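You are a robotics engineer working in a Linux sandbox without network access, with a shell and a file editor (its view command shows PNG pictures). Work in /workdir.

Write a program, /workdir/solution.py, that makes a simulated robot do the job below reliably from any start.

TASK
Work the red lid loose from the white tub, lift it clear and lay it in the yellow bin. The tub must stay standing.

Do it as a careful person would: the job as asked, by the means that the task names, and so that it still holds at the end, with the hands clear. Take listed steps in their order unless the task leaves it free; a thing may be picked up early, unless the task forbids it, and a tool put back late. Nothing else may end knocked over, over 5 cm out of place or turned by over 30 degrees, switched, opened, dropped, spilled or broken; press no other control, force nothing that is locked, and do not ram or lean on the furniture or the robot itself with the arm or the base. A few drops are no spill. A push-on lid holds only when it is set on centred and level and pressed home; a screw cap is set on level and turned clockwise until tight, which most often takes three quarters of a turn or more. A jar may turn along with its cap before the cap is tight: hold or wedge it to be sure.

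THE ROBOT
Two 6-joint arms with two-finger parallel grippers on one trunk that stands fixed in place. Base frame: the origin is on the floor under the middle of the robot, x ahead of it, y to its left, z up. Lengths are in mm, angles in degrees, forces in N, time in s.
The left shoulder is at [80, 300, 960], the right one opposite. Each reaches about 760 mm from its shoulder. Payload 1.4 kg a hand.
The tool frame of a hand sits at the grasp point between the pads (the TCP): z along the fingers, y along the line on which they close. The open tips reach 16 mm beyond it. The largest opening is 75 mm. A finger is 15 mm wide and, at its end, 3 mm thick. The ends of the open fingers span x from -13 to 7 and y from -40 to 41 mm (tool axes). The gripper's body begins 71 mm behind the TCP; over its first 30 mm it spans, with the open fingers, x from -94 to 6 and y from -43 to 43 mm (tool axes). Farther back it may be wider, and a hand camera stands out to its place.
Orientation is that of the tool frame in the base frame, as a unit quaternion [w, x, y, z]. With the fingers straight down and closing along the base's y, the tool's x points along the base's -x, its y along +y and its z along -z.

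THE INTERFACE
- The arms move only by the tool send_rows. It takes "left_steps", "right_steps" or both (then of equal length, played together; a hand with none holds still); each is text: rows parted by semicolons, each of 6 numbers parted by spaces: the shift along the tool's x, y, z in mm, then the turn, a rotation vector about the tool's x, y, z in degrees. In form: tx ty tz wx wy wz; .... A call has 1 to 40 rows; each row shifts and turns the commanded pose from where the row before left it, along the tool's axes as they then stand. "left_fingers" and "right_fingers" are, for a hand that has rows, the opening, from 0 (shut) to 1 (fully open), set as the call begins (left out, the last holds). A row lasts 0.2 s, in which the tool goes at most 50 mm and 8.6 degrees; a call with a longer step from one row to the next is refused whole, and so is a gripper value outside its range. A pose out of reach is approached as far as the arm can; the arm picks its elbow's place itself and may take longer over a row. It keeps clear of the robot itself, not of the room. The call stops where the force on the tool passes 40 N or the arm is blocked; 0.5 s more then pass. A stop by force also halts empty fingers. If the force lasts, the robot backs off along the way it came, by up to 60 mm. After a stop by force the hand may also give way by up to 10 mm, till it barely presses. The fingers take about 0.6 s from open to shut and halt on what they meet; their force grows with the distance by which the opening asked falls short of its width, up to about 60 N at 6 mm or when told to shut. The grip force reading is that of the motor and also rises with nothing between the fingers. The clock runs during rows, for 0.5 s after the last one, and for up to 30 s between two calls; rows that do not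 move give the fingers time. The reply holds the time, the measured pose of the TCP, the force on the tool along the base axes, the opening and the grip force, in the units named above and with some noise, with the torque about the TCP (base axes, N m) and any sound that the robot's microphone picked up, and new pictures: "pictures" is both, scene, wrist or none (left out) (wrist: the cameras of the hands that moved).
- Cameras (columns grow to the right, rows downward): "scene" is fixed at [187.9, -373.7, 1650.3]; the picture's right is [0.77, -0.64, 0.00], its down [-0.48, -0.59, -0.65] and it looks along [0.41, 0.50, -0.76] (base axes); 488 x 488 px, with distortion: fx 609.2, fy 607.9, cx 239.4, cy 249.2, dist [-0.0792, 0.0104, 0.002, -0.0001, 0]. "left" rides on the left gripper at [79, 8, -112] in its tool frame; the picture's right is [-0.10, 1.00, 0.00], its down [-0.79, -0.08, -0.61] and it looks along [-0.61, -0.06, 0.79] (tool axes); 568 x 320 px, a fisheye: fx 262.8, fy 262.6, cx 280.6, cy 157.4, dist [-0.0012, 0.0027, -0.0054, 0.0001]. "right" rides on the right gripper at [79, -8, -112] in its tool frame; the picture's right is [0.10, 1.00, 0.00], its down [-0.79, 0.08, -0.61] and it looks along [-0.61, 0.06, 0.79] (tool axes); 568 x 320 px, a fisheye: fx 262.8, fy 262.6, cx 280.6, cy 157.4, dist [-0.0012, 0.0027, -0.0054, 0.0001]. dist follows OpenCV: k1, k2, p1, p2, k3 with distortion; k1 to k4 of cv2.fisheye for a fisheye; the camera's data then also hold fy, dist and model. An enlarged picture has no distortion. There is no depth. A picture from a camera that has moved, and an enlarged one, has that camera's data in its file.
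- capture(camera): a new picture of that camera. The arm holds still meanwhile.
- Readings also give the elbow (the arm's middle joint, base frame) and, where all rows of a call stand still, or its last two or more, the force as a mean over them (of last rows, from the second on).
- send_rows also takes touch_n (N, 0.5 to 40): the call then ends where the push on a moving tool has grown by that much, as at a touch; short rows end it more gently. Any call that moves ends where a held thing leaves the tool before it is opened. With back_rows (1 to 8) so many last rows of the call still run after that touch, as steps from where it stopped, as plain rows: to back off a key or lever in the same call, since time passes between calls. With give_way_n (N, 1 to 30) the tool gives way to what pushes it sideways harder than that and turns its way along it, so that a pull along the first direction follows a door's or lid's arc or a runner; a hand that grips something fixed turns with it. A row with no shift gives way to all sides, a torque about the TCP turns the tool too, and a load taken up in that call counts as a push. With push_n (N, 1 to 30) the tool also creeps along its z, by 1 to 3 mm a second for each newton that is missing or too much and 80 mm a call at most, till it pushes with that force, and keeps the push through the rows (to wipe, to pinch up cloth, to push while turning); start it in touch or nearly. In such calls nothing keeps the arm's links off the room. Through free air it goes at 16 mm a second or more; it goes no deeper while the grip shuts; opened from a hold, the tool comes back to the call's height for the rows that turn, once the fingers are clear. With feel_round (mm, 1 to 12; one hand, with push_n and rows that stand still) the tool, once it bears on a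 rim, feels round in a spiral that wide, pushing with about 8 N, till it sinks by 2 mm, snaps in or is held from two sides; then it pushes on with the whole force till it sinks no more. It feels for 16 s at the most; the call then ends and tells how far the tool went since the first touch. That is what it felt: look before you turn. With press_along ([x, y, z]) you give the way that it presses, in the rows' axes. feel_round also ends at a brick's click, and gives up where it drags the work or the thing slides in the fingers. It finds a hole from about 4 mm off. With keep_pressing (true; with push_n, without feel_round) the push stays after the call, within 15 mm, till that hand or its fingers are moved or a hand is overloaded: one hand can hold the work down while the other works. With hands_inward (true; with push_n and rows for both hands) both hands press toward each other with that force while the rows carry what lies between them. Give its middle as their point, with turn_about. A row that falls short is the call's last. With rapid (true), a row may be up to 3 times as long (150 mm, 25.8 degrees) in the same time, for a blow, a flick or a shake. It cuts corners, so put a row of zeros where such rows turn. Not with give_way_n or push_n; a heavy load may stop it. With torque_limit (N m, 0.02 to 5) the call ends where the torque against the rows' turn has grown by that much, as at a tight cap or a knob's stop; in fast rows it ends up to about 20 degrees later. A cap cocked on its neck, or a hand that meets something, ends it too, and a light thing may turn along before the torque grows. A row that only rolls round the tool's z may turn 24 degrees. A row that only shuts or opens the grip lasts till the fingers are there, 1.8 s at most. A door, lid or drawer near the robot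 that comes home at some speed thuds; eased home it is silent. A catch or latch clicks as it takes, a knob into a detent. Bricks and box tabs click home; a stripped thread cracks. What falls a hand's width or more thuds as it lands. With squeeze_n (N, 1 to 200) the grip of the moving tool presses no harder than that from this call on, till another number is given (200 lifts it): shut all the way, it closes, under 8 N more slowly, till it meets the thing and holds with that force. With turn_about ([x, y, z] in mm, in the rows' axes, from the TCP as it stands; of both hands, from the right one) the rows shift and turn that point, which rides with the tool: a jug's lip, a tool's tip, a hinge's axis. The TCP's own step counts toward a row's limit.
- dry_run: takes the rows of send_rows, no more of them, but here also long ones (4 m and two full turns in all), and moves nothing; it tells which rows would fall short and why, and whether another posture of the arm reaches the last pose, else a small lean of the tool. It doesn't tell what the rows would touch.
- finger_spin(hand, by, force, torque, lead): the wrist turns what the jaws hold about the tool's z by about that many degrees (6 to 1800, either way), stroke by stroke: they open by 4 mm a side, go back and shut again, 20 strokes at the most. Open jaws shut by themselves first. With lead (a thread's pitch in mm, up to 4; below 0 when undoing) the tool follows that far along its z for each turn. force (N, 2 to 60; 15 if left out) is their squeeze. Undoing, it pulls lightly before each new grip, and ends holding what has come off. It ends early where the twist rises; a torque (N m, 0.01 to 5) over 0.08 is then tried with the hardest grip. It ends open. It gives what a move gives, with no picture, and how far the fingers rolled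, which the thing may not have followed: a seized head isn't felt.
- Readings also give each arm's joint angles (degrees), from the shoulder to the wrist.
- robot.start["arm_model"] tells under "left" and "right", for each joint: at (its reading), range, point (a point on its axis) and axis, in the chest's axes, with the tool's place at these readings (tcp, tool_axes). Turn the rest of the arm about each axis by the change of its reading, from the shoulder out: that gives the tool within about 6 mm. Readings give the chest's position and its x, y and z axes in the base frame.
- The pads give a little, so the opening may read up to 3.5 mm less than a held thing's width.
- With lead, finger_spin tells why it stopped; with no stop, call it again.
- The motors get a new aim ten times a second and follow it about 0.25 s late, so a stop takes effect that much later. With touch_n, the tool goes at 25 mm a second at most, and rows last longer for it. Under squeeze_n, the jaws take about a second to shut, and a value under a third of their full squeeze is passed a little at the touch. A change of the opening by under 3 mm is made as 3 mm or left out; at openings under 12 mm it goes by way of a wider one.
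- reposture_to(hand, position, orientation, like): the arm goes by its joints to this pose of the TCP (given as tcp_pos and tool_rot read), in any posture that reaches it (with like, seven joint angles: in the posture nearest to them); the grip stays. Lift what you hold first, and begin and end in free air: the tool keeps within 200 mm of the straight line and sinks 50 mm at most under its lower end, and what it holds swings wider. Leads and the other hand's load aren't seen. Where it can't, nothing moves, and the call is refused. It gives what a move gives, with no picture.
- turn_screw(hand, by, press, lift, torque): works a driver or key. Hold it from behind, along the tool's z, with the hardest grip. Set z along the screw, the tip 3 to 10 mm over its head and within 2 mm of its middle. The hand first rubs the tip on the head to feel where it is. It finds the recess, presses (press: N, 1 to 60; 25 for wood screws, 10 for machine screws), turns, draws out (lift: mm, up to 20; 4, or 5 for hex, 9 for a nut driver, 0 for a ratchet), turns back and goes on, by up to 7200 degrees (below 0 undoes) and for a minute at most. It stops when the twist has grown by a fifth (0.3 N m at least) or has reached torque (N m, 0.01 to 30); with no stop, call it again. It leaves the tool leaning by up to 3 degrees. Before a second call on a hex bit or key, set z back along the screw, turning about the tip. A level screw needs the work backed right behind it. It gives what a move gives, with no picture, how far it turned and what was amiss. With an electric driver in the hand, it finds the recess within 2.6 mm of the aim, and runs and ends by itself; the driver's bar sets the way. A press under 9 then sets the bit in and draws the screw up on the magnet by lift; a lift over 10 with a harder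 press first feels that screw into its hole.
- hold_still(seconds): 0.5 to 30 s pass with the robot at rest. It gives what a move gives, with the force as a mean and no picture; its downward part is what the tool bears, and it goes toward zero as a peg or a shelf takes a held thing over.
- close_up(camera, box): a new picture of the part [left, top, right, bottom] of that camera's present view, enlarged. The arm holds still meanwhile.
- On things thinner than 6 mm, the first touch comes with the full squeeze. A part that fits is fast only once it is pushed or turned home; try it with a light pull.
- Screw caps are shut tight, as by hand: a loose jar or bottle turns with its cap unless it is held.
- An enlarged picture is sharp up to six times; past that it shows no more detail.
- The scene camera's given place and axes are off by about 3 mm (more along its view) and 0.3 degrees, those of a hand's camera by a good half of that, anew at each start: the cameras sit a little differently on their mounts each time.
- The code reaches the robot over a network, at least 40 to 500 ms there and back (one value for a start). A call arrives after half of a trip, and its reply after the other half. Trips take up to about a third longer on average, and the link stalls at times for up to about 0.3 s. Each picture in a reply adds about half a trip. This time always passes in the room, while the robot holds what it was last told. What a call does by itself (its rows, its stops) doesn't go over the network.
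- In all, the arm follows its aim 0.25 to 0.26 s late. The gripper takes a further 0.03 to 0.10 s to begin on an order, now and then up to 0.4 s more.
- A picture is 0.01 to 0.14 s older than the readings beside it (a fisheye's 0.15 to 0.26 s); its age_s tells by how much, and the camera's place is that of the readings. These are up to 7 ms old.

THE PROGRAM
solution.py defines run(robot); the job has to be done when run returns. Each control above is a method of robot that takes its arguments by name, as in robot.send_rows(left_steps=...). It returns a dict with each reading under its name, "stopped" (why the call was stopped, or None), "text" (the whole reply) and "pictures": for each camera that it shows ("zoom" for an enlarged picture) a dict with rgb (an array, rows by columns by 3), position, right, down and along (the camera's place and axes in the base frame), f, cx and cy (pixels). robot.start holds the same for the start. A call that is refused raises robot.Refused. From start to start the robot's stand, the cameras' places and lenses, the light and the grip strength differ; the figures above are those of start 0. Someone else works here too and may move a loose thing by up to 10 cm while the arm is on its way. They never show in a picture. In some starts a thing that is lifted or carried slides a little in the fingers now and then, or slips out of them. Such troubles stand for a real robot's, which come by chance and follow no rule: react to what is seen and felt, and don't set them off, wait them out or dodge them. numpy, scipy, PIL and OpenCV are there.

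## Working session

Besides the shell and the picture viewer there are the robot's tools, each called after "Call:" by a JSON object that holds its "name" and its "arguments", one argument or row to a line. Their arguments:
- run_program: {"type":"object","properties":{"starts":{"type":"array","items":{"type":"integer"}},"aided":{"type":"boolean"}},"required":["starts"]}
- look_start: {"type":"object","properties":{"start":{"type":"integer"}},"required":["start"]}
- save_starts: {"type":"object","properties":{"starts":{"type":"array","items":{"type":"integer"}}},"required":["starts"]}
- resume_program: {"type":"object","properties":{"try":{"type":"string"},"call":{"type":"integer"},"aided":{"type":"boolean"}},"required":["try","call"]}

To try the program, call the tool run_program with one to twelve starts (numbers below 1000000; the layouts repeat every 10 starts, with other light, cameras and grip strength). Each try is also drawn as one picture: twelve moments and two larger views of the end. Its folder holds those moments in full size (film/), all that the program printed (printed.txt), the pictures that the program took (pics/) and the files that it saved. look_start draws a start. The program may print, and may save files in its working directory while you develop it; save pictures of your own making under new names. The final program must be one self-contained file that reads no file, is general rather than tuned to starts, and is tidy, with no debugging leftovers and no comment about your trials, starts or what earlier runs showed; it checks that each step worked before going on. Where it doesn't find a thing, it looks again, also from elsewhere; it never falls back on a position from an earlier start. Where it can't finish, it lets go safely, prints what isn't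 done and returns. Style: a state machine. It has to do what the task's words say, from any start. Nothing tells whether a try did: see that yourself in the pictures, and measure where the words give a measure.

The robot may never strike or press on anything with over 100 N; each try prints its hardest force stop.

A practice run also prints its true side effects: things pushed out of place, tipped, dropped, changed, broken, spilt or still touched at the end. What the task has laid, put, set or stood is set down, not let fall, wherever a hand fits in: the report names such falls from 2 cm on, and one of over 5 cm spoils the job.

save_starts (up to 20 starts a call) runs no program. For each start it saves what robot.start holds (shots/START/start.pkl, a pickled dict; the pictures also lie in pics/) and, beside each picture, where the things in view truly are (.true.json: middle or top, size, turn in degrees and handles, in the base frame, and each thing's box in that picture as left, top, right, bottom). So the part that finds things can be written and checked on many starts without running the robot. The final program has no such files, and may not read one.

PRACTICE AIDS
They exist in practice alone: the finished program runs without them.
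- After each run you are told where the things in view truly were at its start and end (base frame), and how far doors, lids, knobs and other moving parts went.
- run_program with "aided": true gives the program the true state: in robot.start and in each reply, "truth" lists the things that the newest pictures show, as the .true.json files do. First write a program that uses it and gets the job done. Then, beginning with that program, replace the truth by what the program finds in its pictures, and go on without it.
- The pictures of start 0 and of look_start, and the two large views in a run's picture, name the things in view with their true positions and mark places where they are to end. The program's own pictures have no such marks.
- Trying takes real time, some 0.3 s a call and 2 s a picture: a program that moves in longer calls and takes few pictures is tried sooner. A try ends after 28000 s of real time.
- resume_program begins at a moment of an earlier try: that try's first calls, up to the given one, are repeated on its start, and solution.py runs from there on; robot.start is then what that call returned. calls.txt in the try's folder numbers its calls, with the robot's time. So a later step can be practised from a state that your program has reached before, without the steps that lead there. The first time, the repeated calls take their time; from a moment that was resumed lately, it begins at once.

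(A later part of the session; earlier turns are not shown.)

View /workdir/view/m0.png

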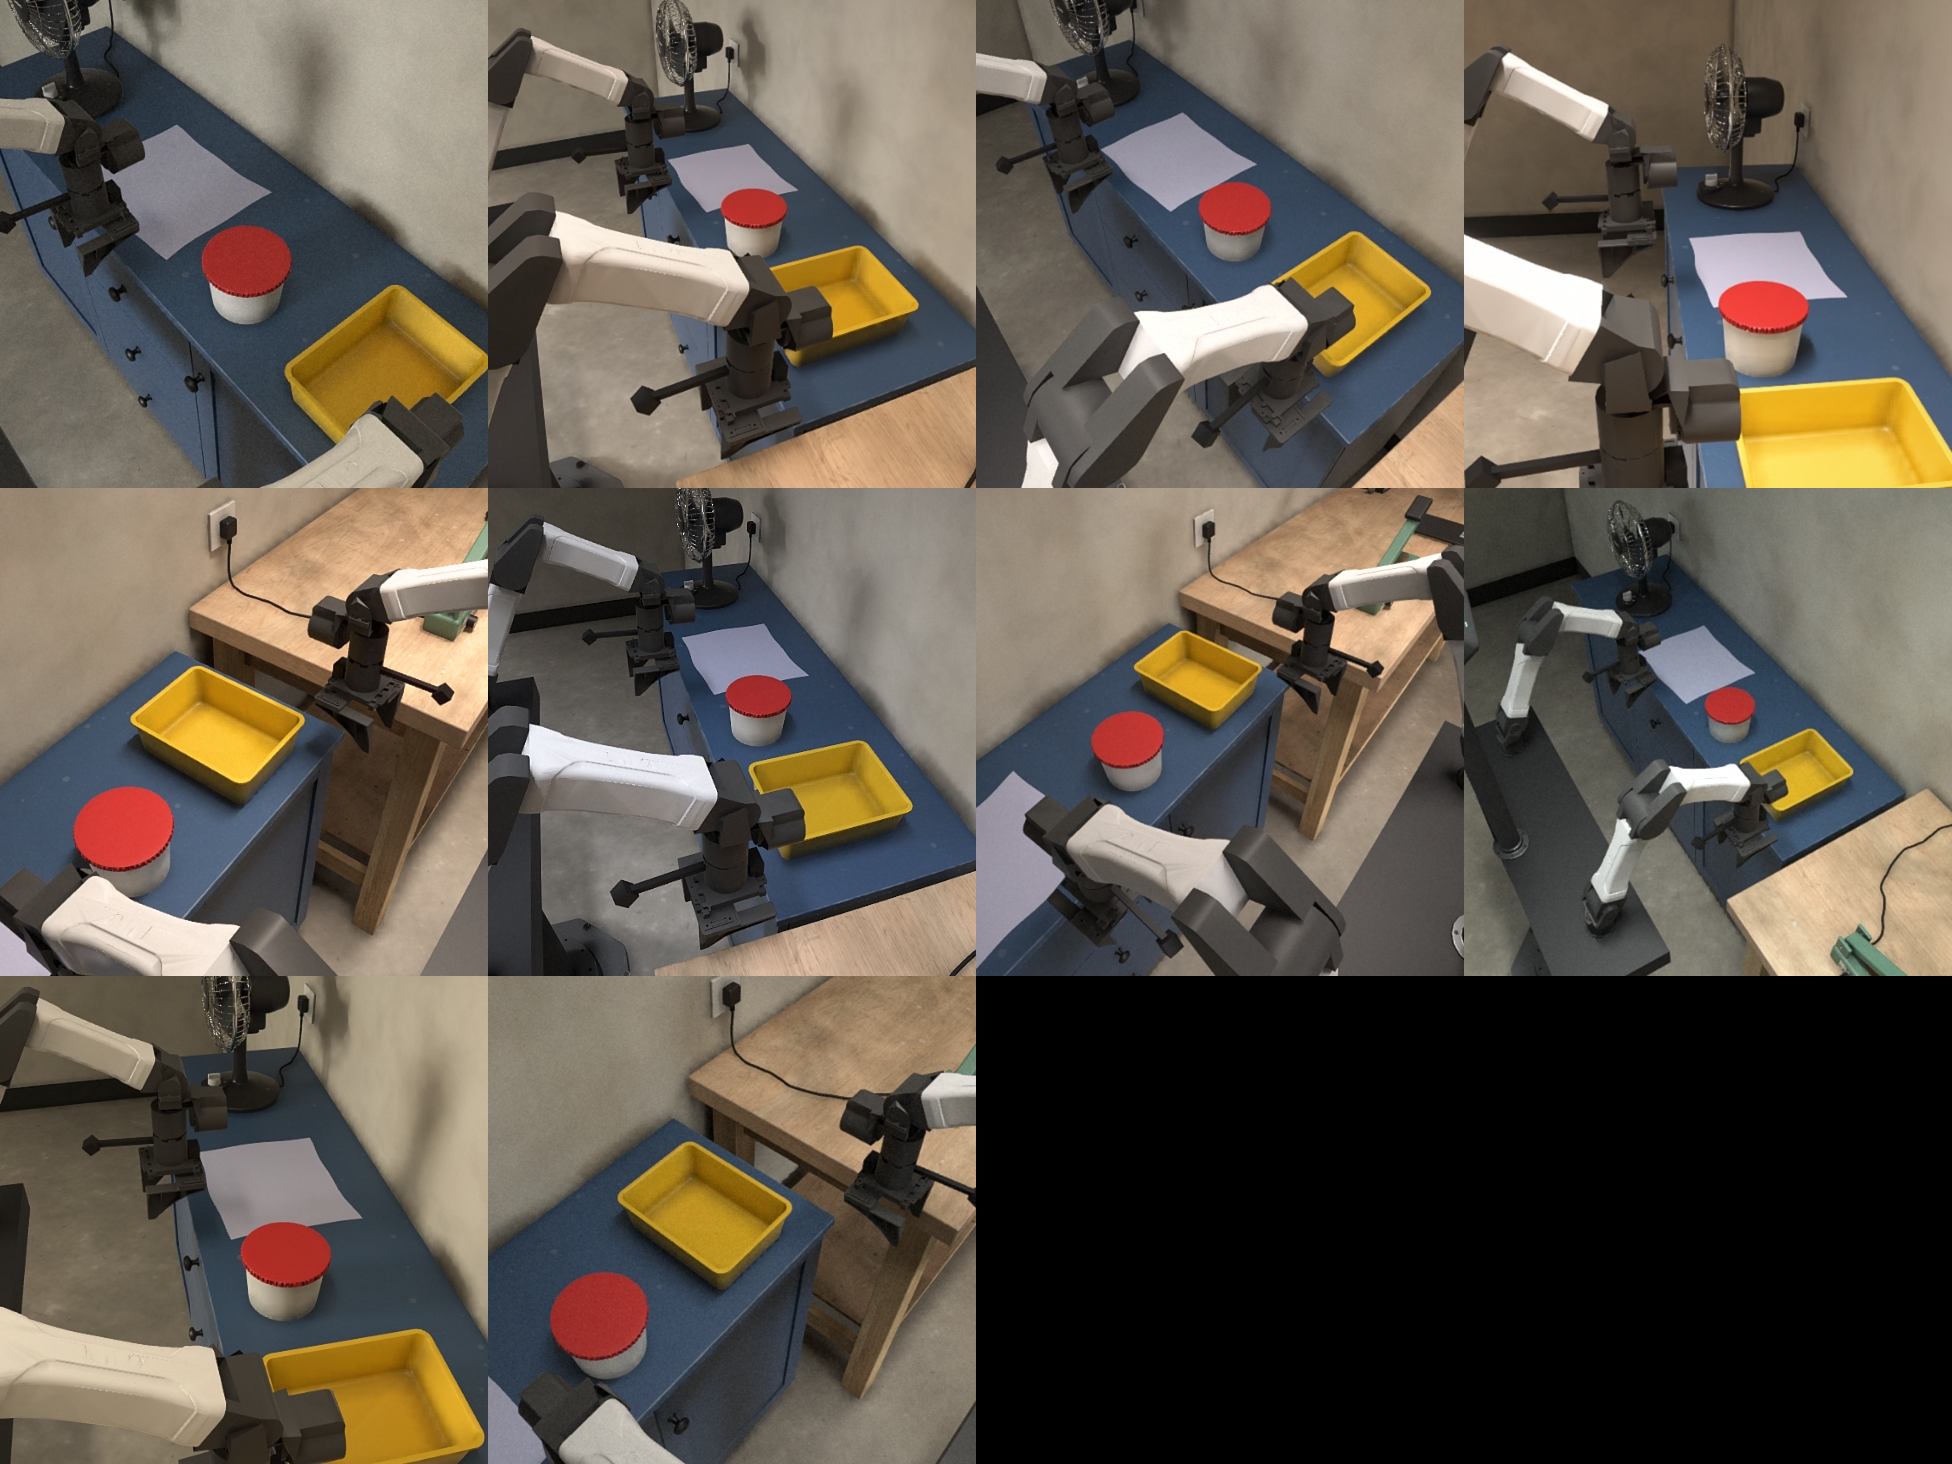

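View /workdir/view/m1.png

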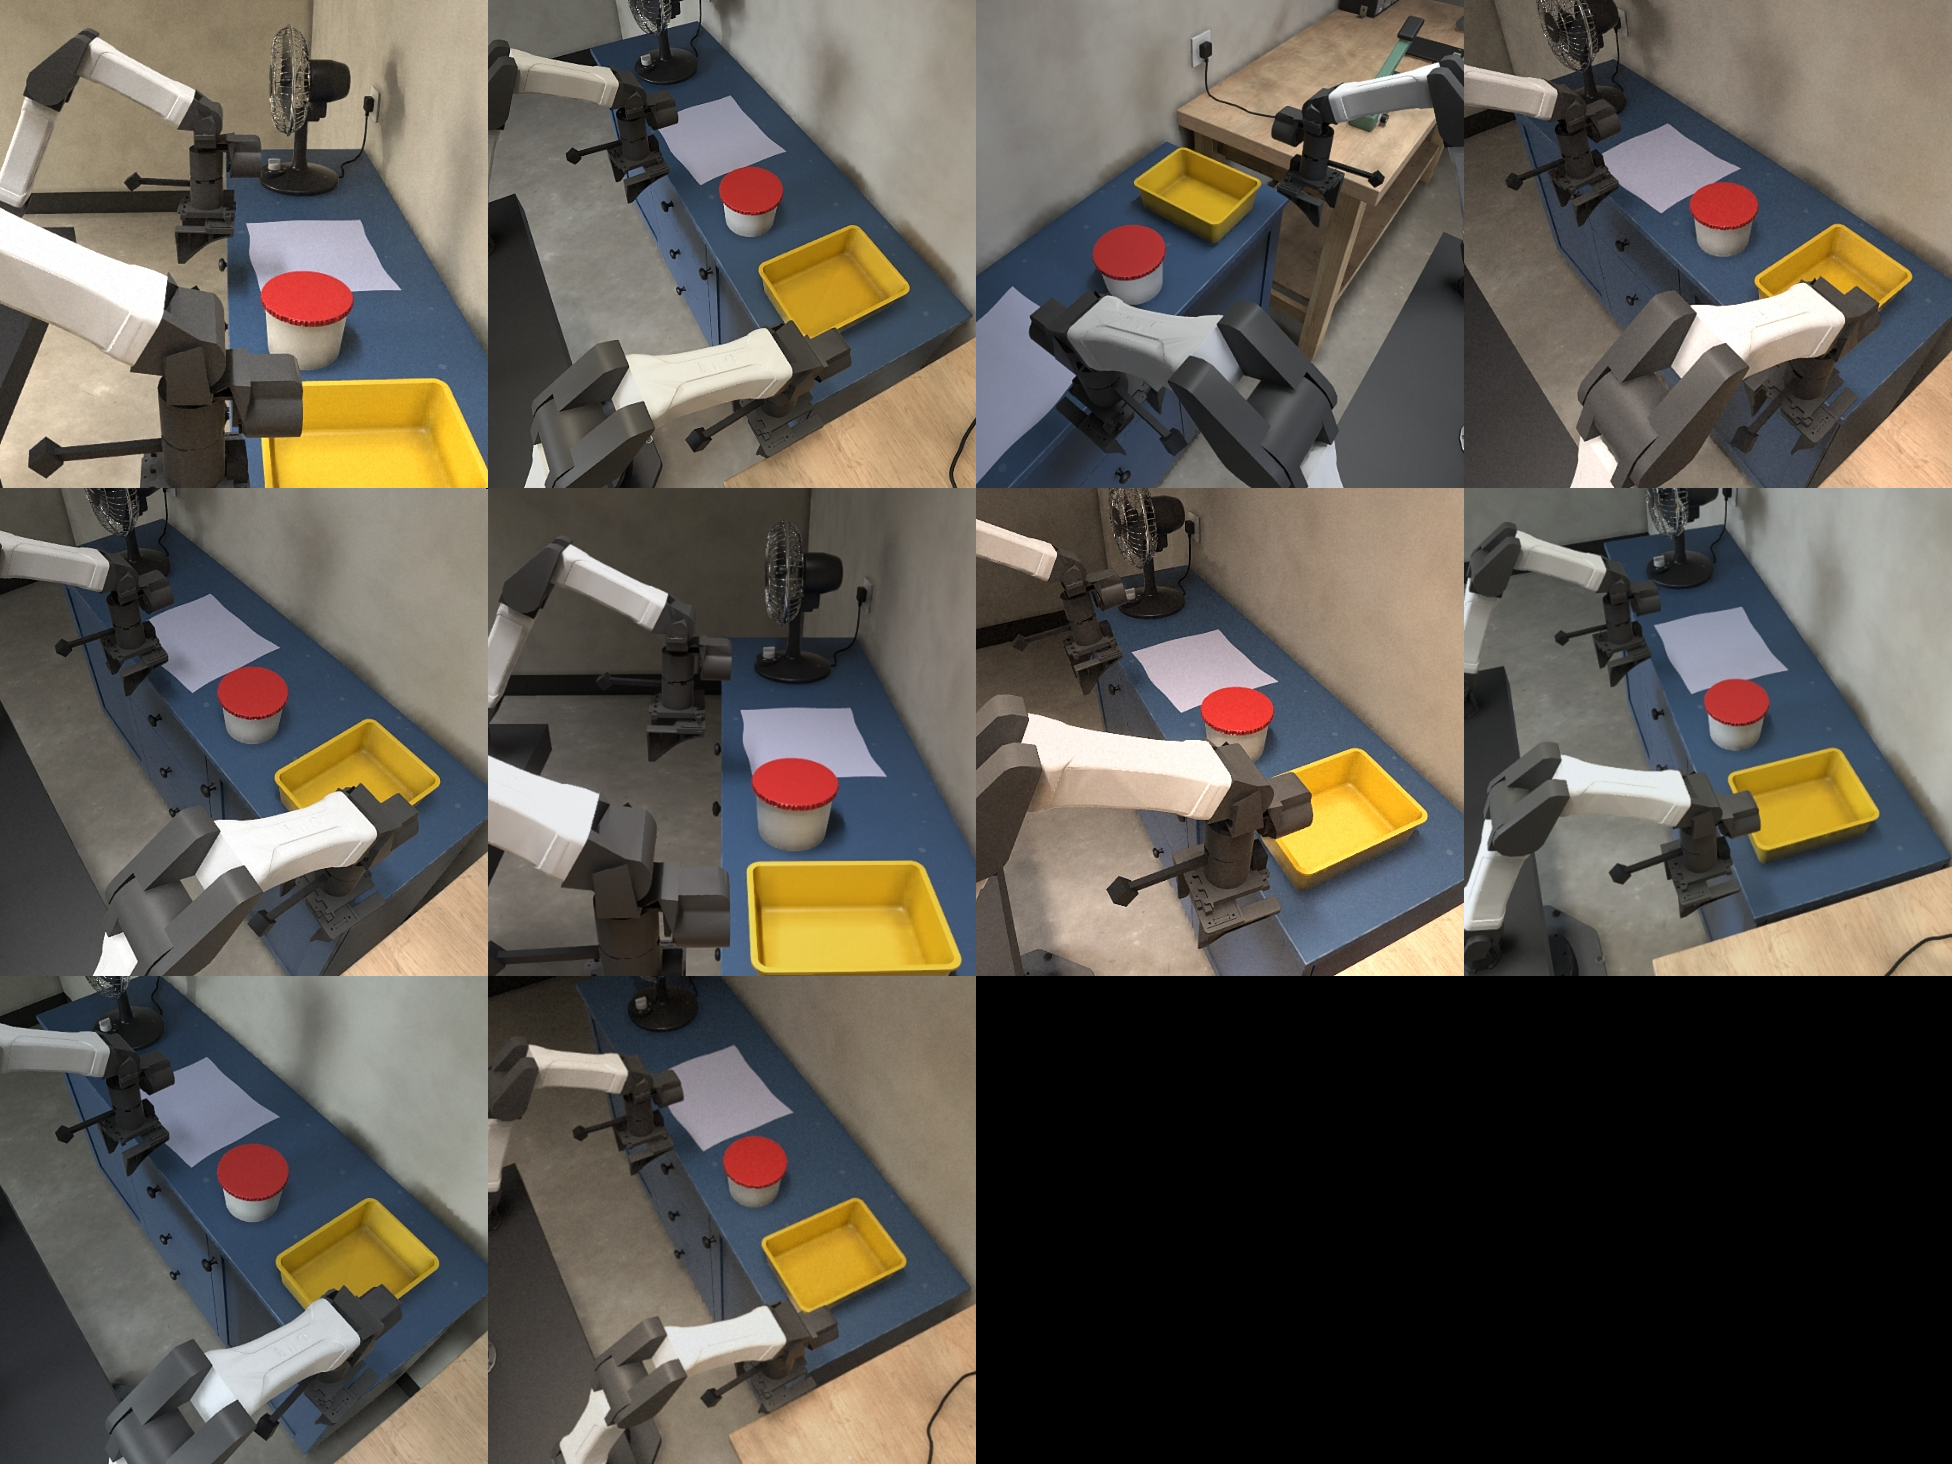

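```bash
mkdir -p /workdir/dev; cd /workdir/dev; cat > kin.py <<'E'
import numpy as np, pickle
from scipy.spatial.transform import Rotation as Rot
from scipy.optimize import least_squares
d=pickle.load(open('/workdir/shots/0/start.pkl','rb'))
AM=d['arm_model']
def fk(side,q,pts=False):
    m=AM[side]
    R=np.eye(3); t=np.zeros(3); P=[]
    for i in range(7):
        a=np.array(m['axis'][i]); p=np.array(m['point'][i])
        P.append(R@p+t+[0,0,960])
        if np.linalg.norm(a)<.5: continue
        Ri=Rot.from_rotvec(a/np.linalg.norm(a)*np.radians(q[i]-m['at'][i])).as_matrix()
        t=t+R@(p-Ri@p); R=R@Ri
    pos=R@np.array(m['tcp'])+t+[0,0,960]
    RR=R@np.array(m['tool_axes']).T
    return (pos,RR,np.array(P)) if pts else (pos,RR)
def ik(side,pos,R,q0=None):
    m=AM[side]; idx=[0,1,3,4,5,6]
    q0=np.array(m['at'] if q0 is None else q0,float)
    lo=np.array(m['range'])[idx,0]; hi=np.array(m['range'])[idx,1]
    def f(x):
        q=q0.copy(); q[idx]=x
        p,RR=fk(side,q)
        return np.r_[p-pos,Rot.from_matrix(R.T@RR).as_rotvec()*200]
    r=least_squares(f,np.clip(q0[idx],lo+.1,hi-.1),bounds=(lo,hi))
    q=q0.copy(); q[idx]=r.x
    return q,np.linalg.norm(r.fun)
def frame(head,pitch,roll):
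    """tool z heads along azimuth `head`, `pitch` below level; roll 0: tool x under (camera below / toward robot)"""
    h,p=np.radians([head,pitch])
    z=np.array([np.cos(h)*np.cos(p),np.sin(h)*np.cos(p),-np.sin(p)])
    y=np.array([-np.sin(h),np.cos(h),0]); x=np.cross(y,z)
    return np.c_[x,y,z]@Rot.from_euler('z',roll,degrees=True).as_matrix()
if __name__=='__main__':
    np.set_printoptions(precision=1,suppress=True,linewidth=200)
    for tub in [(600,100),(650,150),(650,50)]:
      for side in ['left','right']:
        for head in ([-100,-90,-75,-60,-45,-20,0] if side=='left' else [0,20,45,60,75,90,100]):
          for pitch,roll in [(0,90),(0,-90),(20,0)]:
            R=frame(head,pitch,roll); u=np.array([np.cos(np.radians(head)),np.sin(np.radians(head))])
            pos=np.r_[np.array(tub)-u*62,897 if roll else 860]
            q,e=ik(side,pos,R)
            print(tub,side,head,pitch,roll,q,round(e,1))
E
python3 kin.py
```

```text
(600, 100) left -100 0 90 [ -3.5  71.5   0.   61.5  88.    2.  118. ] 106.8
(600, 100) left -100 0 -90 [-1.4 90.2  0.  13.8 36.   2.  39.8] 47.2
(600, 100) left -100 20 0 [  0.5  82.    0.   13.8  83.9  20.7 -94.1] 36.4
(600, 100) left -90 0 90 [  -2.3   55.6    0.    92.1  -29.6    2.  -118. ] 15.5
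(600, 100) left -90 0 -90 [-2.6 89.3  0.  13.8 46.7  2.  30.1] 14.7
(600, 100) left -90 20 0 [ -0.3  82.    0.   13.8  81.7  20.  -87.8] 4.5
(600, 100) left -75 0 90 [ -1.2  54.5   0.  108.4 -72.9  13.8 -90. ] 0.0
(600, 100) left -75 0 -90 [ -3.5  66.6   0.   78.9 -55.5  11.5  90. ] 0.0
(600, 100) left -75 20 0 [  0.4  49.    0.   81.9  12.9  25.1 -51.1] 0.0
(600, 100) left -60 0 90 [  3.6  49.6   0.  122.4 -82.   33.6 -90. ] 0.0
(600, 100) left -60 0 -90 [ -2.4  57.6   0.  100.4 -68.   27.6  90. ] 0.0
(600, 100) left -60 20 0 [  3.1  39.2   0.  105.5 -21.1  38.1 -27.7] 0.0
(600, 100) left -45 0 90 [ 11.3  46.8   0.  131.3 -88.   56.3 -90.1] 0.5
(600, 100) left -45 0 -90 [  1.   51.5   0.  116.6 -78.1  46.   90. ] 0.0
(600, 100) left -45 20 0 [  8.1  33.9   0.  118.8 -38.3  55.6 -14.4] 0.0
(600, 100) left -20 0 90 [ 27.8  46.2   0.  132.2 -88.   97.8 -89.9] 1.8
(600, 100) left -20 0 -90 [ 13.3  46.1   0.  132.4 -88.   83.2  89.9] 2.0
(600, 100) left -20 20 0 [ 20.5  30.6   0.  127.1 -47.6  90.5   0.2] 0.0
(600, 100) left 0 0 90 [ 38.1  50.2   0.  120.5 -80.7 128.1 -90. ] 0.0
(600, 100) left 0 0 -90 [ 26.6  45.9   0.  132.8 -88.  116.6  90.3] 2.3
(600, 100) left 0 20 0 [ 30.7  32.8   0.  121.5 -41.4 118.7  11.5] 0.0
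(600, 100) right 0 0 90 [ 48.8  58.7   0.   97.5 -66.3 138.8  90. ] 0.0
(600, 100) right 0 0 -90 [ 54.9  70.    0.   71.1 -51.2 144.9 -90. ] 0.0
(600, 100) right 0 20 0 [ 49.9  54.7   0.   76.9 -12.2 136.   22.1] 0.0
(600, 100) right 20 0 90 [ 39.5  54.8   0.  107.6 -72.3 109.5  90. ] 0.0
(600, 100) right 20 0 -90 [ 49.5  59.3   0.   96.  -65.3 119.5 -90. ] 0.0
(600, 100) right 20 20 0 [ 43.4  46.9   0.   94.7 -30.  111.9   8.4] 0.0
(600, 100) right 45 0 90 [ 26.9  56.9   0.  102.  -69.   71.9  90. ] 0.0
(600, 100) right 45 0 -90 [ 37.8  54.6   0.  108.  -72.6  82.8 -90. ] 0.0
(600, 100) right 45 20 0 [ 32.9  45.5   0.   97.9 -33.   78.6  -4.2] 0.0
(600, 100) right 60 0 90 [ 21.2  62.2   0.   89.1 -61.3  51.2  90. ] 0.0
(600, 100) right 60 0 -90 [ 30.1  55.5   0.  105.5 -71.1  60.1 -90. ] 0.0
(600, 100) right 60 20 0 [ 27.1  48.8   0.   90.3 -25.7  59.3 -12.5] 0.0
(600, 100) right 75 0 90 [ 17.8  71.5   0.   67.7 -49.3  32.8  90. ] 0.0
(600, 100) right 75 0 -90 [ 23.5  59.4   0.   95.9 -65.3  38.5 -90. ] 0.0
(600, 100) right 75 20 0 [ 22.7  55.9   0.   74.2  -9.3  42.  -23.9] 0.0
(600, 100) right 90 0 90 [ 16.4  96.9   0.   13.8 -20.4  16.7  89.7] 1.7
(600, 100) right 90 0 -90 [ 19.1  66.6   0.   78.8 -55.4  19.1 -90. ] 0.0
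(600, 100) right 90 20 0 [ 20.   73.3   0.   35.8  27.6  28.  -43.2] 0.0
(600, 100) right 100 0 90 [ 16.2  95.8   0.   13.8 -15.3  12.1  85.6] 32.0
(600, 100) right 100 0 -90 [ 12.8  78.1   0.   47.5  88.    2.  118. ] 152.5
(600, 100) right 100 20 0 [ 19.4  84.5   0.   13.8  43.1  23.1 -51.6] 23.8
(650, 150) left -100 0 90 [ -8.2  75.5   0.   53.   88.    2.  118. ] 137.8
(650, 150) left -100 0 -90 [ -6.   95.6   0.   13.8 -11.6   2.   82.1] 67.8
(650, 150) left -100 20 0 [ -3.9  82.7   0.   13.8  72.4  20.1 -86.3] 67.9
(650, 150) left -90 0 90 [  -6.6   63.1    0.    75.8  -20.8    2.  -118. ] 30.9
(650, 150) left -90 0 -90 [ -6.9  95.6   0.   13.8 -10.6   2.   81.2] 33.1
(650, 150) left -90 20 0 [ -4.7  82.6   0.   13.8  70.1  19.8 -79.9] 36.1
(650, 150) left -75 0 90 [ -6.9  61.4   0.   91.2 -62.5   8.1 -90. ] 0.0
(650, 150) left -75 0 -90 [ -8.1  79.3   0.   50.9 -40.2   6.9  90. ] 0.0
(650, 150) left -75 20 0 [ -4.9  65.1   0.   49.3  40.   22.3 -62.6] 0.0
(650, 150) left -60 0 90 [ -3.4  54.5   0.  108.4 -72.9  26.6 -90. ] 0.0
(650, 150) left -60 0 -90 [ -7.7  65.6   0.   81.2 -56.8  22.3  90. ] 0.0
(650, 150) left -60 20 0 [ -3.   48.    0.   87.3  -6.5  33.1 -33.9] 0.0
(650, 150) left -45 0 90 [  2.8  50.4   0.  119.9 -80.3  47.8 -90. ] 0.0
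(650, 150) left -45 0 -90 [ -5.3  57.2   0.  101.3 -68.5  39.7  90. ] 0.0
(650, 150) left -45 20 0 [  0.8  40.8   0.  104.8 -28.7  49.1 -18.4] 0.0
(650, 150) left -20 0 90 [ 17.5  48.7   0.  125.3 -84.   87.4 -90. ] 0.0
(650, 150) left -20 0 -90 [  4.5  49.8   0.  121.6 -81.4  74.5  90. ] 0.0
(650, 150) left -20 20 0 [ 11.4  35.5   0.  117.6 -42.9  81.9  -3. ] 0.0
(650, 150) left 0 0 90 [ 28.2  51.6   0.  116.4 -78.  118.2 -90. ] 0.0
(650, 150) left 0 0 -90 [ 16.3  48.6   0.  125.5 -84.1 106.3  90. ] 0.0
(650, 150) left 0 20 0 [ 21.2  36.4   0.  115.2 -40.4 109.9   7.6] 0.0
(650, 150) right 0 0 90 [ 48.3  70.3   0.   70.6 -50.9 138.3  90. ] 0.0
(650, 150) right 0 0 -90 [ 53.7  96.9   0.   13.8 -20.3 142.9 -89.7] 4.5
(650, 150) right 0 20 0 [ 49.3  77.3   0.   31.8  10.  135.5  21.7] 0.0
(650, 150) right 20 0 90 [ 40.3  64.4   0.   84.  -58.4 110.3  90. ] 0.0
(650, 150) right 20 0 -90 [ 48.9  71.2   0.   68.4 -49.6 118.9 -90. ] 0.0
(650, 150) right 20 20 0 [ 43.6  61.3   0.   66.2 -15.8 112.1   8.5] 0.0
(650, 150) right 45 0 90 [ 29.3  67.    0.   78.  -55.   74.3  90. ] 0.0
(650, 150) right 45 0 -90 [ 38.8  64.1   0.   84.6 -58.7  83.8 -90. ] 0.0
(650, 150) right 45 20 0 [ 34.5  58.9   0.   71.3 -19.9  80.1  -3.6] 0.0
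(650, 150) right 60 0 90 [ 24.1  74.7   0.   60.8 -45.5  54.1  90. ] 0.0
(650, 150) right 60 0 -90 [ 32.1  65.2   0.   82.1 -57.3  62.1 -90. ] 0.0
(650, 150) right 60 20 0 [ 29.3  63.5   0.   61.2 -11.8  61.3 -11.5] 0.0
(650, 150) right 75 0 90 [ 20.9  96.8   0.   13.8 -20.3  36.9  89.7] 5.4
(650, 150) right 75 0 -90 [ 26.3  70.4   0.   70.2 -50.7  41.3 -90. ] 0.0
(650, 150) right 75 20 0 [ 25.3  78.1   0.   30.2  11.1  44.2 -22. ] 0.0
(650, 150) right 90 0 90 [ 19.6  95.8   0.   13.8 -16.9  28.6  87.3] 49.2
(650, 150) right 90 0 -90 [ 22.1  82.8   0.   43.3 -36.1  22.1 -90. ] 0.0
(650, 150) right 90 20 0 [ 23.1  87.    0.   13.8  20.5  33.2 -30.1] 32.8
(650, 150) right 100 0 90 [ 19.2  95.3   0.   13.8 -15.1  23.9  85.9] 79.5
(650, 150) right 100 0 -90 [ 14.5  82.5   0.   37.8  88.    2.  118. ] 206.5
(650, 150) right 100 20 0 [ 22.2  87.7   0.   13.8  20.4  27.8 -34.6] 59.8
(650, 50) left -100 0 90 [  0.   77.2   0.   49.6  88.    2.  118. ] 142.7
(650, 50) left -100 0 -90 [  2.1  95.6   0.   13.8 -13.3   2.   83.7] 51.7
(650, 50) left -100 20 0 [  5.   83.8   0.   13.8  57.1  19.2 -69.3] 52.4
(650, 50) left -90 0 90 [  2.3  70.9   0.   69.3 -50.2   2.3 -90. ] 0.0
(650, 50) left -90 0 -90 [  1.8  95.9   0.   13.8 -14.2   5.6  84.5] 21.0
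(650, 50) left -90 20 0 [  4.8  83.4   0.   13.8  55.6  21.1 -63.5] 20.9
(650, 50) left -75 0 90 [  4.8  61.1   0.   91.8 -62.9  19.8 -90. ] 0.0
(650, 50) left -75 0 -90 [  1.8  77.6   0.   54.5 -42.1  16.8  90. ] 0.0
(650, 50) left -75 20 0 [  5.7  60.2   0.   62.   13.6  28.5 -42.1] 0.0
(650, 50) left -60 0 90 [  9.6  55.1   0.  106.7 -71.9  39.6 -90. ] 0.0
(650, 50) left -60 0 -90 [  3.4  64.9   0.   82.7 -57.7  33.4  90. ] 0.0
(650, 50) left -60 20 0 [  8.6  48.9   0.   88.1 -16.7  42.8 -23.2] 0.0
(650, 50) left -45 0 90 [ 16.8  52.    0.  115.1 -77.2  61.8 -90. ] 0.0
(650, 50) left -45 0 -90 [  7.1  57.4   0.  100.8 -68.2  52.1  90. ] 0.0
(650, 50) left -45 20 0 [ 13.4  43.1   0.  101.7 -31.6  60.5 -11.9] 0.0
(650, 50) left -20 0 90 [ 30.6  52.4   0.  114.1 -76.5 100.6 -90. ] 0.0
(650, 50) left -20 0 -90 [ 18.5  51.7   0.  116.1 -77.8  88.5  90. ] 0.0
(650, 50) left -20 20 0 [ 24.3  40.1   0.  108.7 -38.7  94.1   1.5] 0.0
(650, 50) left 0 0 90 [ 39.1  57.8   0.   99.8 -67.7 129.1 -90. ] 0.0
(650, 50) left 0 0 -90 [ 29.7  52.1   0.  114.8 -77.  119.7  90. ] 0.0
(650, 50) left 0 20 0 [ 32.9  43.3   0.  101.1 -31.  120.7  12.5] 0.0
(650, 50) right 0 0 90 [ 40.2  58.8   0.   97.3 -66.2 130.2  90. ] 0.0
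(650, 50) right 0 0 -90 [ 47.5  68.5   0.   74.5 -53.  137.5 -90. ] 0.0
(650, 50) right 0 20 0 [ 42.1  54.4   0.   78.4 -16.7 129.1  17.2] 0.0
(650, 50) right 20 0 90 [ 30.6  56.2   0.  103.8 -70.  100.6  90. ] 0.0
(650, 50) right 20 0 -90 [ 41.   59.3   0.   96.1 -65.4 111.  -90. ] 0.0
(650, 50) right 20 20 0 [ 35.1  48.2   0.   92.5 -30.  104.2   5.3] 0.0
(650, 50) right 45 0 90 [ 18.9  60.5   0.   93.3 -63.8  63.9  90. ] 0.0
(650, 50) right 45 0 -90 [ 28.9  56.3   0.  103.6 -69.9  73.9 -90. ] 0.0
(650, 50) right 45 20 0 [ 24.8  48.9   0.   91.  -28.7  71.1  -7.2] 0.0
(650, 50) right 60 0 90 [ 14.2  67.6   0.   76.6 -54.2  44.2  90. ] 0.0
(650, 50) right 60 0 -90 [ 21.7  58.4   0.   98.2 -66.7  51.7 -90. ] 0.0
(650, 50) right 60 20 0 [ 19.6  53.8   0.   79.9 -18.1  52.5 -16.2] 0.0
(650, 50) right 75 0 90 [ 11.6  81.4   0.   46.4 -37.8  26.6  90. ] 0.0
(650, 50) right 75 0 -90 [ 16.1  63.8   0.   85.3 -59.1  31.1 -90. ] 0.0
(650, 50) right 75 20 0 [ 16.   64.1   0.   56.8   4.4  36.3 -29.7] 0.0
(650, 50) right 90 0 90 [ 10.8  96.    0.   13.8 -16.4  16.3  86.7] 29.2
(650, 50) right 90 0 -90 [ 12.6  73.7   0.   62.9 -46.6  12.6 -90. ] 0.0
(650, 50) right 90 20 0 [ 14.2  84.9   0.   13.8  37.7  25.5 -45.4] 18.6
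(650, 50) right 100 0 90 [ 10.8  95.4   0.   13.8 -13.9  11.9  84.5] 59.9
(650, 50) right 100 0 -90 [  7.7  79.7   0.   44.1  88.    2.  118. ] 166.7
(650, 50) right 100 20 0 [ 13.8  85.6   0.   13.8  38.1  21.5 -50.5] 48.1
```

```bash
cd /workdir/dev; cat > lib.py <<'E'
import numpy as np, cv2, pickle
from scipy.spatial.transform import Rotation as Rot
np.set_printoptions(precision=1,suppress=True,linewidth=200)
def frame(head,pitch,roll):
    h,p=np.radians([head,pitch])
    z=np.array([np.cos(h)*np.cos(p),np.sin(h)*np.cos(p),-np.sin(p)])
    y=np.array([-np.sin(h),np.cos(h),0]); x=np.cross(y,z)
    return np.c_[x,y,z]@Rot.from_euler('z',roll,degrees=True).as_matrix()
def qmat(q): return Rot.from_quat([q[1],q[2],q[3],q[0]]).as_matrix()
def unit(h): return np.array([np.cos(np.radians(h)),np.sin(np.radians(h)),0])
class Bot:
    def __init__(s,robot):
        s.r=robot; s.last=dict(robot.start); s.cmd={h:s.meas(h) for h in('left','right')}; s.truth={}; s.n=0
        s.take(robot.start)
    def take(s,rep):
        s.last.update(rep)
        tr=rep.get('truth')
        if tr:
            for t in (tr['things'] if isinstance(tr,dict) and 'things' in tr else tr):
                if isinstance(t,dict): s.truth[t['name']]=t
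        return rep
    def meas(s,h): return np.array(s.last[h+'_tcp_pos'],float),qmat(s.last[h+'_tool_rot'])
    def rows(s,h,p,R,n):
        p0,R0=s.cmd[h]; rv=Rot.from_matrix(R0.T@R).as_rotvec()/n; dR=Rot.from_rotvec(rv).as_matrix()
        out=[]; Rk=R0
        for k in range(n):
            out.append(np.r_[Rk.T@(p-p0)/n,np.degrees(rv)]); Rk=Rk@dR
        return out
    def go(s,tg,mm=30,deg=6,still=0,fingers={},tag='',**kw):
        tg={h:(np.array(s.cmd[h][0] if p is None else p,float),s.cmd[h][1] if R is None else R) for h,(p,R) in tg.items()}
        n=1
        for h,(p,R) in tg.items():
            p0,R0=s.cmd[h]
            n=max(n,int(np.ceil(np.linalg.norm(p-p0)/mm)),int(np.ceil(np.degrees(Rot.from_matrix(R0.T@R).magnitude())/deg)))
        n=min(n,40-still)
        for h,(p,R) in tg.items():
            kw[h+'_steps']='; '.join(' '.join('%.3f'%v for v in r) for r in s.rows(h,p,R,n)+[np.zeros(6)]*still)
            if h in fingers: kw[h+'_fingers']=fingers[h]
        rep=s.take(s.r.send_rows(**kw)); s.n+=1
        for h in tg: s.cmd[h]=tg[h]
        s.show(tag,tg,rep)
        if rep['stopped']:
            for h in tg: s.cmd[h]=s.meas(h)
        return rep
    def show(s,tag,hs,rep):
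        for h in hs:
            p,R=s.meas(h); pc,Rc=s.cmd[h]
            print(f"[{s.n}] t{rep['t']:.1f} {tag} {h[0]} p{p} e{p-pc} r{np.degrees(Rot.from_matrix(R@Rc.T).as_rotvec())} F{np.array(s.last[h+'_force'])} T{s.last[h+'_wrist_torque']} w{s.last[h+'_width']} g{s.last[h+'_gripper_force']}")
        if rep['stopped']: print('     STOP',rep['stopped'])
        for l in rep['text'].split('\n'):
            if not l.startswith(('t:','left_','right_','chest','truth')) and l.strip(): print('     |',l[:300])
        if rep.get('truth'): s.tr()
    def tr(s):
        for k in('stock tub','stock tub lid'):
            t=s.truth.get(k)
            if t: print('        ',k,t['centre'],'tilt',t.get('tilt'),'yaw',t.get('yaw'),t.get('foot_top_z'),{a:b for a,b in t.items() if a not in('name','centre','tilt','yaw','foot_top_z','size','box')} or '')
    def zoom(s,P,half=60,cam='scene'):
        c=s.r.start['pictures']['scene'] if 'scene' in s.r.start.get('pictures',{}) else s.sc
        d=np.array(P)-c['position']; u=c['cx']+c['f']*(d@c['right'])/(d@c['along']); v=c['cy']+c['f']*(d@c['down'])/(d@c['along'])
        return s.take(s.r.close_up(camera=cam,box=[int(max(0,u-half)),int(max(0,v-half)),int(min(487,u+half)),int(min(487,v+half))]))
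E
cat > e1.py <<'E'
def run(robot):
    b=Bot(robot)
    print(robot.start.keys()); print(str(robot.start['truth'])[:600])
    T=np.array(b.truth['stock tub']['centre'])
    b.zoom(T+[0,0,20],50)
    for i in range(2): b.go({'left':(None,None),'right':(None,None)},tag='zero')
    b.go({'left':([400,300,1000],None),'right':([400,-300,1000],None)},tag='up')
    b.go({'left':(None,None),'right':(None,None)},tag='zero')
    R=frame(-45,0,-90); u=unit(-45)
    b.go({'left':(T-u*150+[0,0,140],R)},tag='pre',pictures='both')
    b.go({'left':(T-u*150+[0,0,47],R)},tag='pre',pictures='both')
    b.go({'left':(T-u*110+[0,0,47],R)},tag='pre',pictures='both')
    b.take(robot.close_up(camera='left',box=[180,20,380,220]))
    b.zoom(T-u*110+[0,0,47],70)
    rep=b.go({'left':(None,None)},fingers={'left':0},still=4,tag='shut',pictures='both')
    b.zoom(T-u*110+[0,0,47],70)
    print(rep['text'])
E
cat lib.py e1.py > ../solution.py
```

```text
(no output)
```

Call:
{"name": "run_program", "arguments": {
  "starts": [0],
  "aided": true
}}

```text
start 0: the program ran to its end; ended at 17 s after 12 calls; force stops 0; side effects: none; picture: runs/002_start0/film.png
truly, at the start (base frame, mm): stock tub middle [600.0, 100.0, 850.0], turned 90.0 degrees; dispatch bin middle [640.0, -170.0, 840.0], turned 90.0 degrees; stock tub lid middle [600.0, 100.0, 898.0], turned 90.0 degrees; cut lining piece middle [659.0, 411.0, 800.0], its own corners [[805.0, 264.0, 800.0], [786.0, 564.0, 800.0], [523.0, 554.0, 800.0], [541.0, 254.0, 800.0]], 100% lying open; top thread cupboard drawer middle [621.0, 350.0, 630.0], slid to 0.0 (shut 0.0, open 308.0); impulse sealer cord middle [698.0, -552.0, 895.0]
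truly, at the end (base frame, mm): stock tub middle [600.0, 100.0, 850.0], turned 90.0 degrees; stock tub lid middle [600.0, 100.0, 898.0], turned 90.0 degrees; cut lining piece middle [659.0, 411.0, 800.0], its own corners [[805.0, 264.0, 800.0], [786.0, 564.0, 800.0], [523.0, 554.0, 800.0], [541.0, 254.0, 800.0]], 100% lying open; dispatch bin middle [640.0, -170.0, 840.0], turned 90.0 degrees; top thread cupboard drawer middle [621.0, 350.0, 630.0], slid to 0.0 (shut 0.0, open 308.0); sealer timer middle [385.0, -685.0, 901.0], turned to 0.0 degrees (shut 0.0, open 180.0); impulse sealer cord middle [698.0, -552.0, 895.0]
truly, parts that move: top thread cupboard drawer slides from 0 (shut) to 308 (open) mm: 0 at the start, 0 to 0 on the way, 0 at the end; sealer timer turns from 0 (shut) to 180 (open) degrees: 0 at the start, 0 to 0 on the way, 0 at the end
w75.0 g0.1
     | left joints allow a turn about the tool's z of: [120.0, -120.0]
     | right joints allow a turn about the tool's z of: [120.0, -120.0]
         stock tub [600.0, 100.0, 850.0] tilt 0 yaw 90.0 [800.0, 900.0] 
         stock tub lid [600.0, 100.0, 898.0] tilt 0 yaw 90.0 [892.0, 903.0] 
[5] t9.1 pre l p[494.3 207.4 994.9] e[0.4 1.3 4.9] r[ 0.1 -0.6 -0. ] F[-1.5  0.5  3.7] T[0.06, 0.08, 0.0] w75.0 g0.1
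     | left joints allow a turn about the tool's z of: [200.0, -20.0]
         stock tub [600.0, 100.0, 850.0] tilt 0 yaw 90.0 [800.0, 900.0] 
         stock tub lid [600.0, 100.0, 898.0] tilt 0 yaw 90.0 [892.0, 903.0] 
[6] t11.0 pre l p[493.5 206.4 899.8] e[-0.4  0.3  2.8] r[ 0.   0.2 -0.1] F[-2.6  0.2  4.1] T[0.01, 0.09, -0.07] w75.0 g0.1
     | left joints allow a turn about the tool's z of: [110.0, 0.0]
         stock tub [600.0, 100.0, 850.0] tilt 0 yaw 90.0 [800.0, 900.0] 
         stock tub lid [600.0, 100.0, 898.0] tilt 0 yaw 90.0 [892.0, 903.0] 
[7] t12.4 pre l p[520.6 179.2 901.5] e[-1.6  1.4  4.5] r[ 0.  -0.7 -0.1] F[-3.3  0.6  2.2] T[0.01, -0.05, -0.08] w75.0 g0.1
     | left joints allow a turn about the tool's z of: [140.0, -20.0]
         stock tub [600.0, 100.0, 850.0] tilt 0 yaw 90.0 [800.0, 900.0] 
         stock tub lid [600.0, 100.0, 898.0] tilt 0 yaw 90.0 [892.0, 903.0] 
[8] t15.9 shut l p[521.9 179.1 900.6] e[-0.3  1.3  3.6] r[ 0.1 -0.8 -0.2] F[-2.3  0.9  1.6] T[-0.02, -0.03, -0.03] w0.0 g46.1
     | left joints allow a turn about the tool's z of: [140.0, -20.0]
         stock tub [600.0, 100.0, 850.0] tilt 0 yaw 90.0 [800.0, 900.0] 
         stock tub lid [600.0, 100.0, 898.0] tilt 0 yaw 90.0 [892.0, 903.0] 
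t: 15.9
left_tcp_pos: [521.9, 179.1, 900.6]
left_tool_rot: [-0.274, 0.265, -0.652, 0.655]
left_force: [-2.3, 0.9, 1.6]
left_mean force: [-3.23, 0.36, 2.89]
left_wrist_torque: [-0.02, -0.03, -0.03]
left_width: 0.0
left_gripper_force: 46.1
left_joint angles: [-4.2, 48.2, 0.0, 125.6, -84.6, 40.6, 90.0]
left_elbow: [276.1, 316.0, 1135.9]
right_tcp_pos: [399.0, -300.6, 999.9]
right_tool_rot: [0.0, -0.004, 1.0, -0.004]
right_force: [-2.7, 0.7, -0.9]
right_mean force: [-1.36, 0.25, -1.08]
right_wrist_torque: [0.02, 0.0, 0.0]
right_width: 75.0
right_gripper_force: 0.0
right_joint angles: [0.2, 25.7, 0.0, 68.4, 85.9, 90.5, -0.3]
right_elbow: [195.0, -300.0, 1198.2]
left joints allow a turn about the tool's z of: [140.0, -20.0]
chest position: [-0.0, -0.0, 960.1]
chest axes: [[1.0, 0.0, 0.0], [0.0, 1.0, 0.0], [0.0, 0.0, 1.0]]
```

```bash
cd /workdir/runs/002_start0; ls . pics film; head -c 2500 printed.txt; cat calls.txt | cut -c1-200
```

```text
.:
calls.txt
film
film.png
pics
printed.txt
solution.py

film:
00_0s.png
01_0s.png
02_9s.png
03_9s.png
04_11s.png
05_11s.png
06_12s.png
07_12s.png
08_16s.png
09_16s.png
10_17s.png
11_17s.png

pics:
000_left.json
000_left.png
000_right.json
000_right.png
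000_scene.json
000_scene.png
001_zoom.json
001_zoom.png
006_left.json
006_left.png
006_scene.json
006_scene.png
007_left.json
007_left.png
007_scene.json
007_scene.png
008_left.json
008_left.png
008_scene.json
008_scene.png
009_zoom.json
009_zoom.png
010_zoom.json
010_zoom.png
011_left.json
011_left.png
011_scene.json
011_scene.png
012_zoom.json
012_zoom.png
dict_keys(['stopped', 'text', 't', 'left_tcp_pos', 'left_tool_rot', 'left_force', 'left_wrist_torque', 'left_width', 'left_gripper_force', 'left_joint angles', 'left_elbow', 'right_tcp_pos', 'right_tool_rot', 'right_force', 'right_wrist_torque', 'right_width', 'right_gripper_force', 'right_joint angles', 'right_elbow', 'chest position', 'chest axes', 'truth', 'pictures', 'arm_model'])
[{'name': 'stock tub', 'centre': [600.0, 100.0, 850.0], 'size': [132.0, 129.0, 100.0], 'yaw': 90.0, 'tilt': 0, 'foot_top_z': [800.0, 900.0]}, {'name': 'dispatch bin', 'centre': [640.0, -170.0, 840.0], 'size': [180.0, 240.0, 80.0], 'yaw': 90.0, 'tilt': 0, 'foot_top_z': [800.0, 880.0]}, {'name': 'stock tub lid', 'centre': [600.0, 100.0, 898.0], 'size': [143.0, 141.0, 11.0], 'yaw': 90.0, 'tilt': 0, 'foot_top_z': [892.0, 903.0]}, {'name': 'cut lining piece', 'centre': [659.0, 411.0, 800.0], 'corners': [[523.0, 554.0, 800.0], [541.0, 254.0, 800.0], [805.0, 264.0, 800.0], [786.0, 564.0, 800.0]], 'to
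[1] t1.3 zero l p[398.  296.1 885.6] e[ 0.1 -0.3  0.1] r[ 0.  -0.  -0.1] F[-0.5 -0.1 -0.7] T[-0.03, -0.02, -0.02] w75.0 g0.1
[1] t1.3 zero r p[ 397.5 -300.1  884.2] e[0.  0.1 0. ] r[-0.   0.   0.1] F[-0.4  0.5  0.6] T[-0.02, 0.0, -0.03] w75.0 g0.0
     | left joints allow a turn about the tool's z of: [120.0, -120.0]
     | right joints allow a turn about the tool's z of: [120.0, -120.0]
         stock tub [600.0, 100.0, 850.0] tilt 0 yaw 90.0 [800.0, 900.0] 
         stock tub lid [600.0, 100.0, 898.0] tilt 0 yaw 90.0 [892.0, 903.0] 
[2] t2.3 zero l p[398.  296.1 885.6] e[ 0.1 -0.3  0.1] r[ 0.  -0.  -0.1] F[-0.9  0.1  0. ] T[0.0, -0.01, 0.01] w75.0 g0.0
[2] t2.3 zero r p[ 397.5 -300.1  884.2] e[0.  0.1 0. ] r[-0.   0.   0.1] F[-0.5 -0.4  0.2] T[-0.01, 0.0, 0.02] w75.0 g0.0
     | left joints allow a turn about the tool's z of: [120.0, -120.0]
     | right joints allow a turn about the tool's z of: [120.0, -120.0]
         stock tub [600.0, 100.0, 850.0] tilt 0 yaw 90.0 [800.0, 900.0] 
         stock tub lid [600.0, 100.0, 898.0] tilt 0 yaw 90.0 [892.0, 903.0] 
[3] t3.9 up l p[400.4 298.6 999.4] e[ 0.4 -1.4 -0.6] r[ 0.1 -0.   0. ] F[-5.1 -0.7 -2.6] T[-0.01, -0.03, 0.08] w75.0 g0.0
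[3] t3.9 up r p[ 398.6 -299.8  999.2] e[-1.4  0.2 -0.8] r[-0.   0.3  0.1] F[-8.9 -0.3 -4.6] T[-0.01, -0.05, 0.01] w75.0 g0.2
     | left joints allow a turn about the tool's z of: [120.0, -120.0]
     | right joints allow a turn about the tool's z of: [120.0, -120.0]
         stock tub [600.0, 100.0, 850.0] ti1 0.2 s close_up
2 1.3 s send_rows
3 2.3 s send_rows
4 3.9 s send_rows
5 4.8 s send_rows
6 9.1 s send_rows
7 11.0 s send_rows
8 12.4 s send_rows
9 13.0 s close_up
10 13.6 s close_up
11 15.9 s send_rows
12 16.5 s close_up
```

View /workdir/runs/002_start0/film.png

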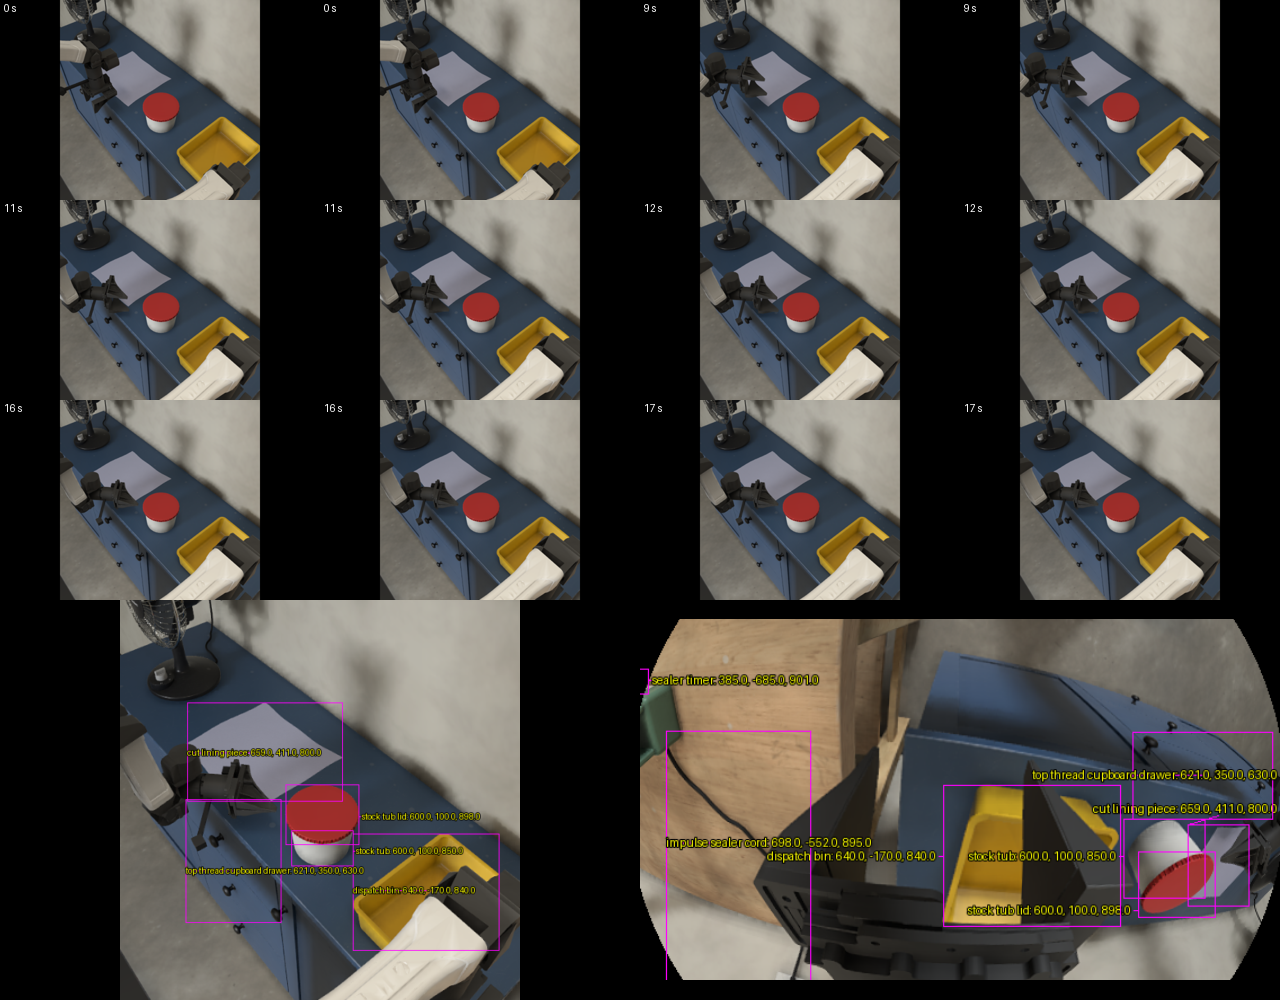

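```bash
cd /workdir; cat > dev/mont.py <<'E'
import sys, cv2, numpy as np, glob, os
def mont(files,out,cols=3,h=420):
    ims=[]
    for f in files:
        im=cv2.imread(f); s=h/im.shape[0]; im=cv2.resize(im,None,fx=s,fy=s,interpolation=cv2.INTER_CUBIC if s>1 else cv2.INTER_AREA)
        cv2.putText(im,os.path.basename(f)[:-4],(4,14),0,.5,(0,255,0),1); ims.append(im)
    rows=[np.hstack(ims[i:i+cols]) for i in range(0,len(ims),cols)]
    W=max(r.shape[1] for r in rows)
    cv2.imwrite(out,np.vstack([np.pad(r,((0,0),(0,W-r.shape[1]),(0,0))) for r in rows]))
if __name__=='__main__':
    mont(sys.argv[3:],'/workdir/view/v.png',int(sys.argv[1]),int(sys.argv[2]))
E
cd runs/002_start0/pics; cat 009_zoom.json; python3 /workdir/dev/mont.py 3 480 001_zoom.png 010_zoom.png 012_zoom.png 008_left.png 011_left.png
```

```text
{"position": [385.5, 203.4, 891.8], "right": [0.0804, 0.0694, -0.9943], "down": [0.1245, 0.9891, 0.0791], "along": [0.989, -0.1301, 0.0708], "f": 639.2, "cx": 285.7, "cy": 397.4, "age_s": 0.198}
```

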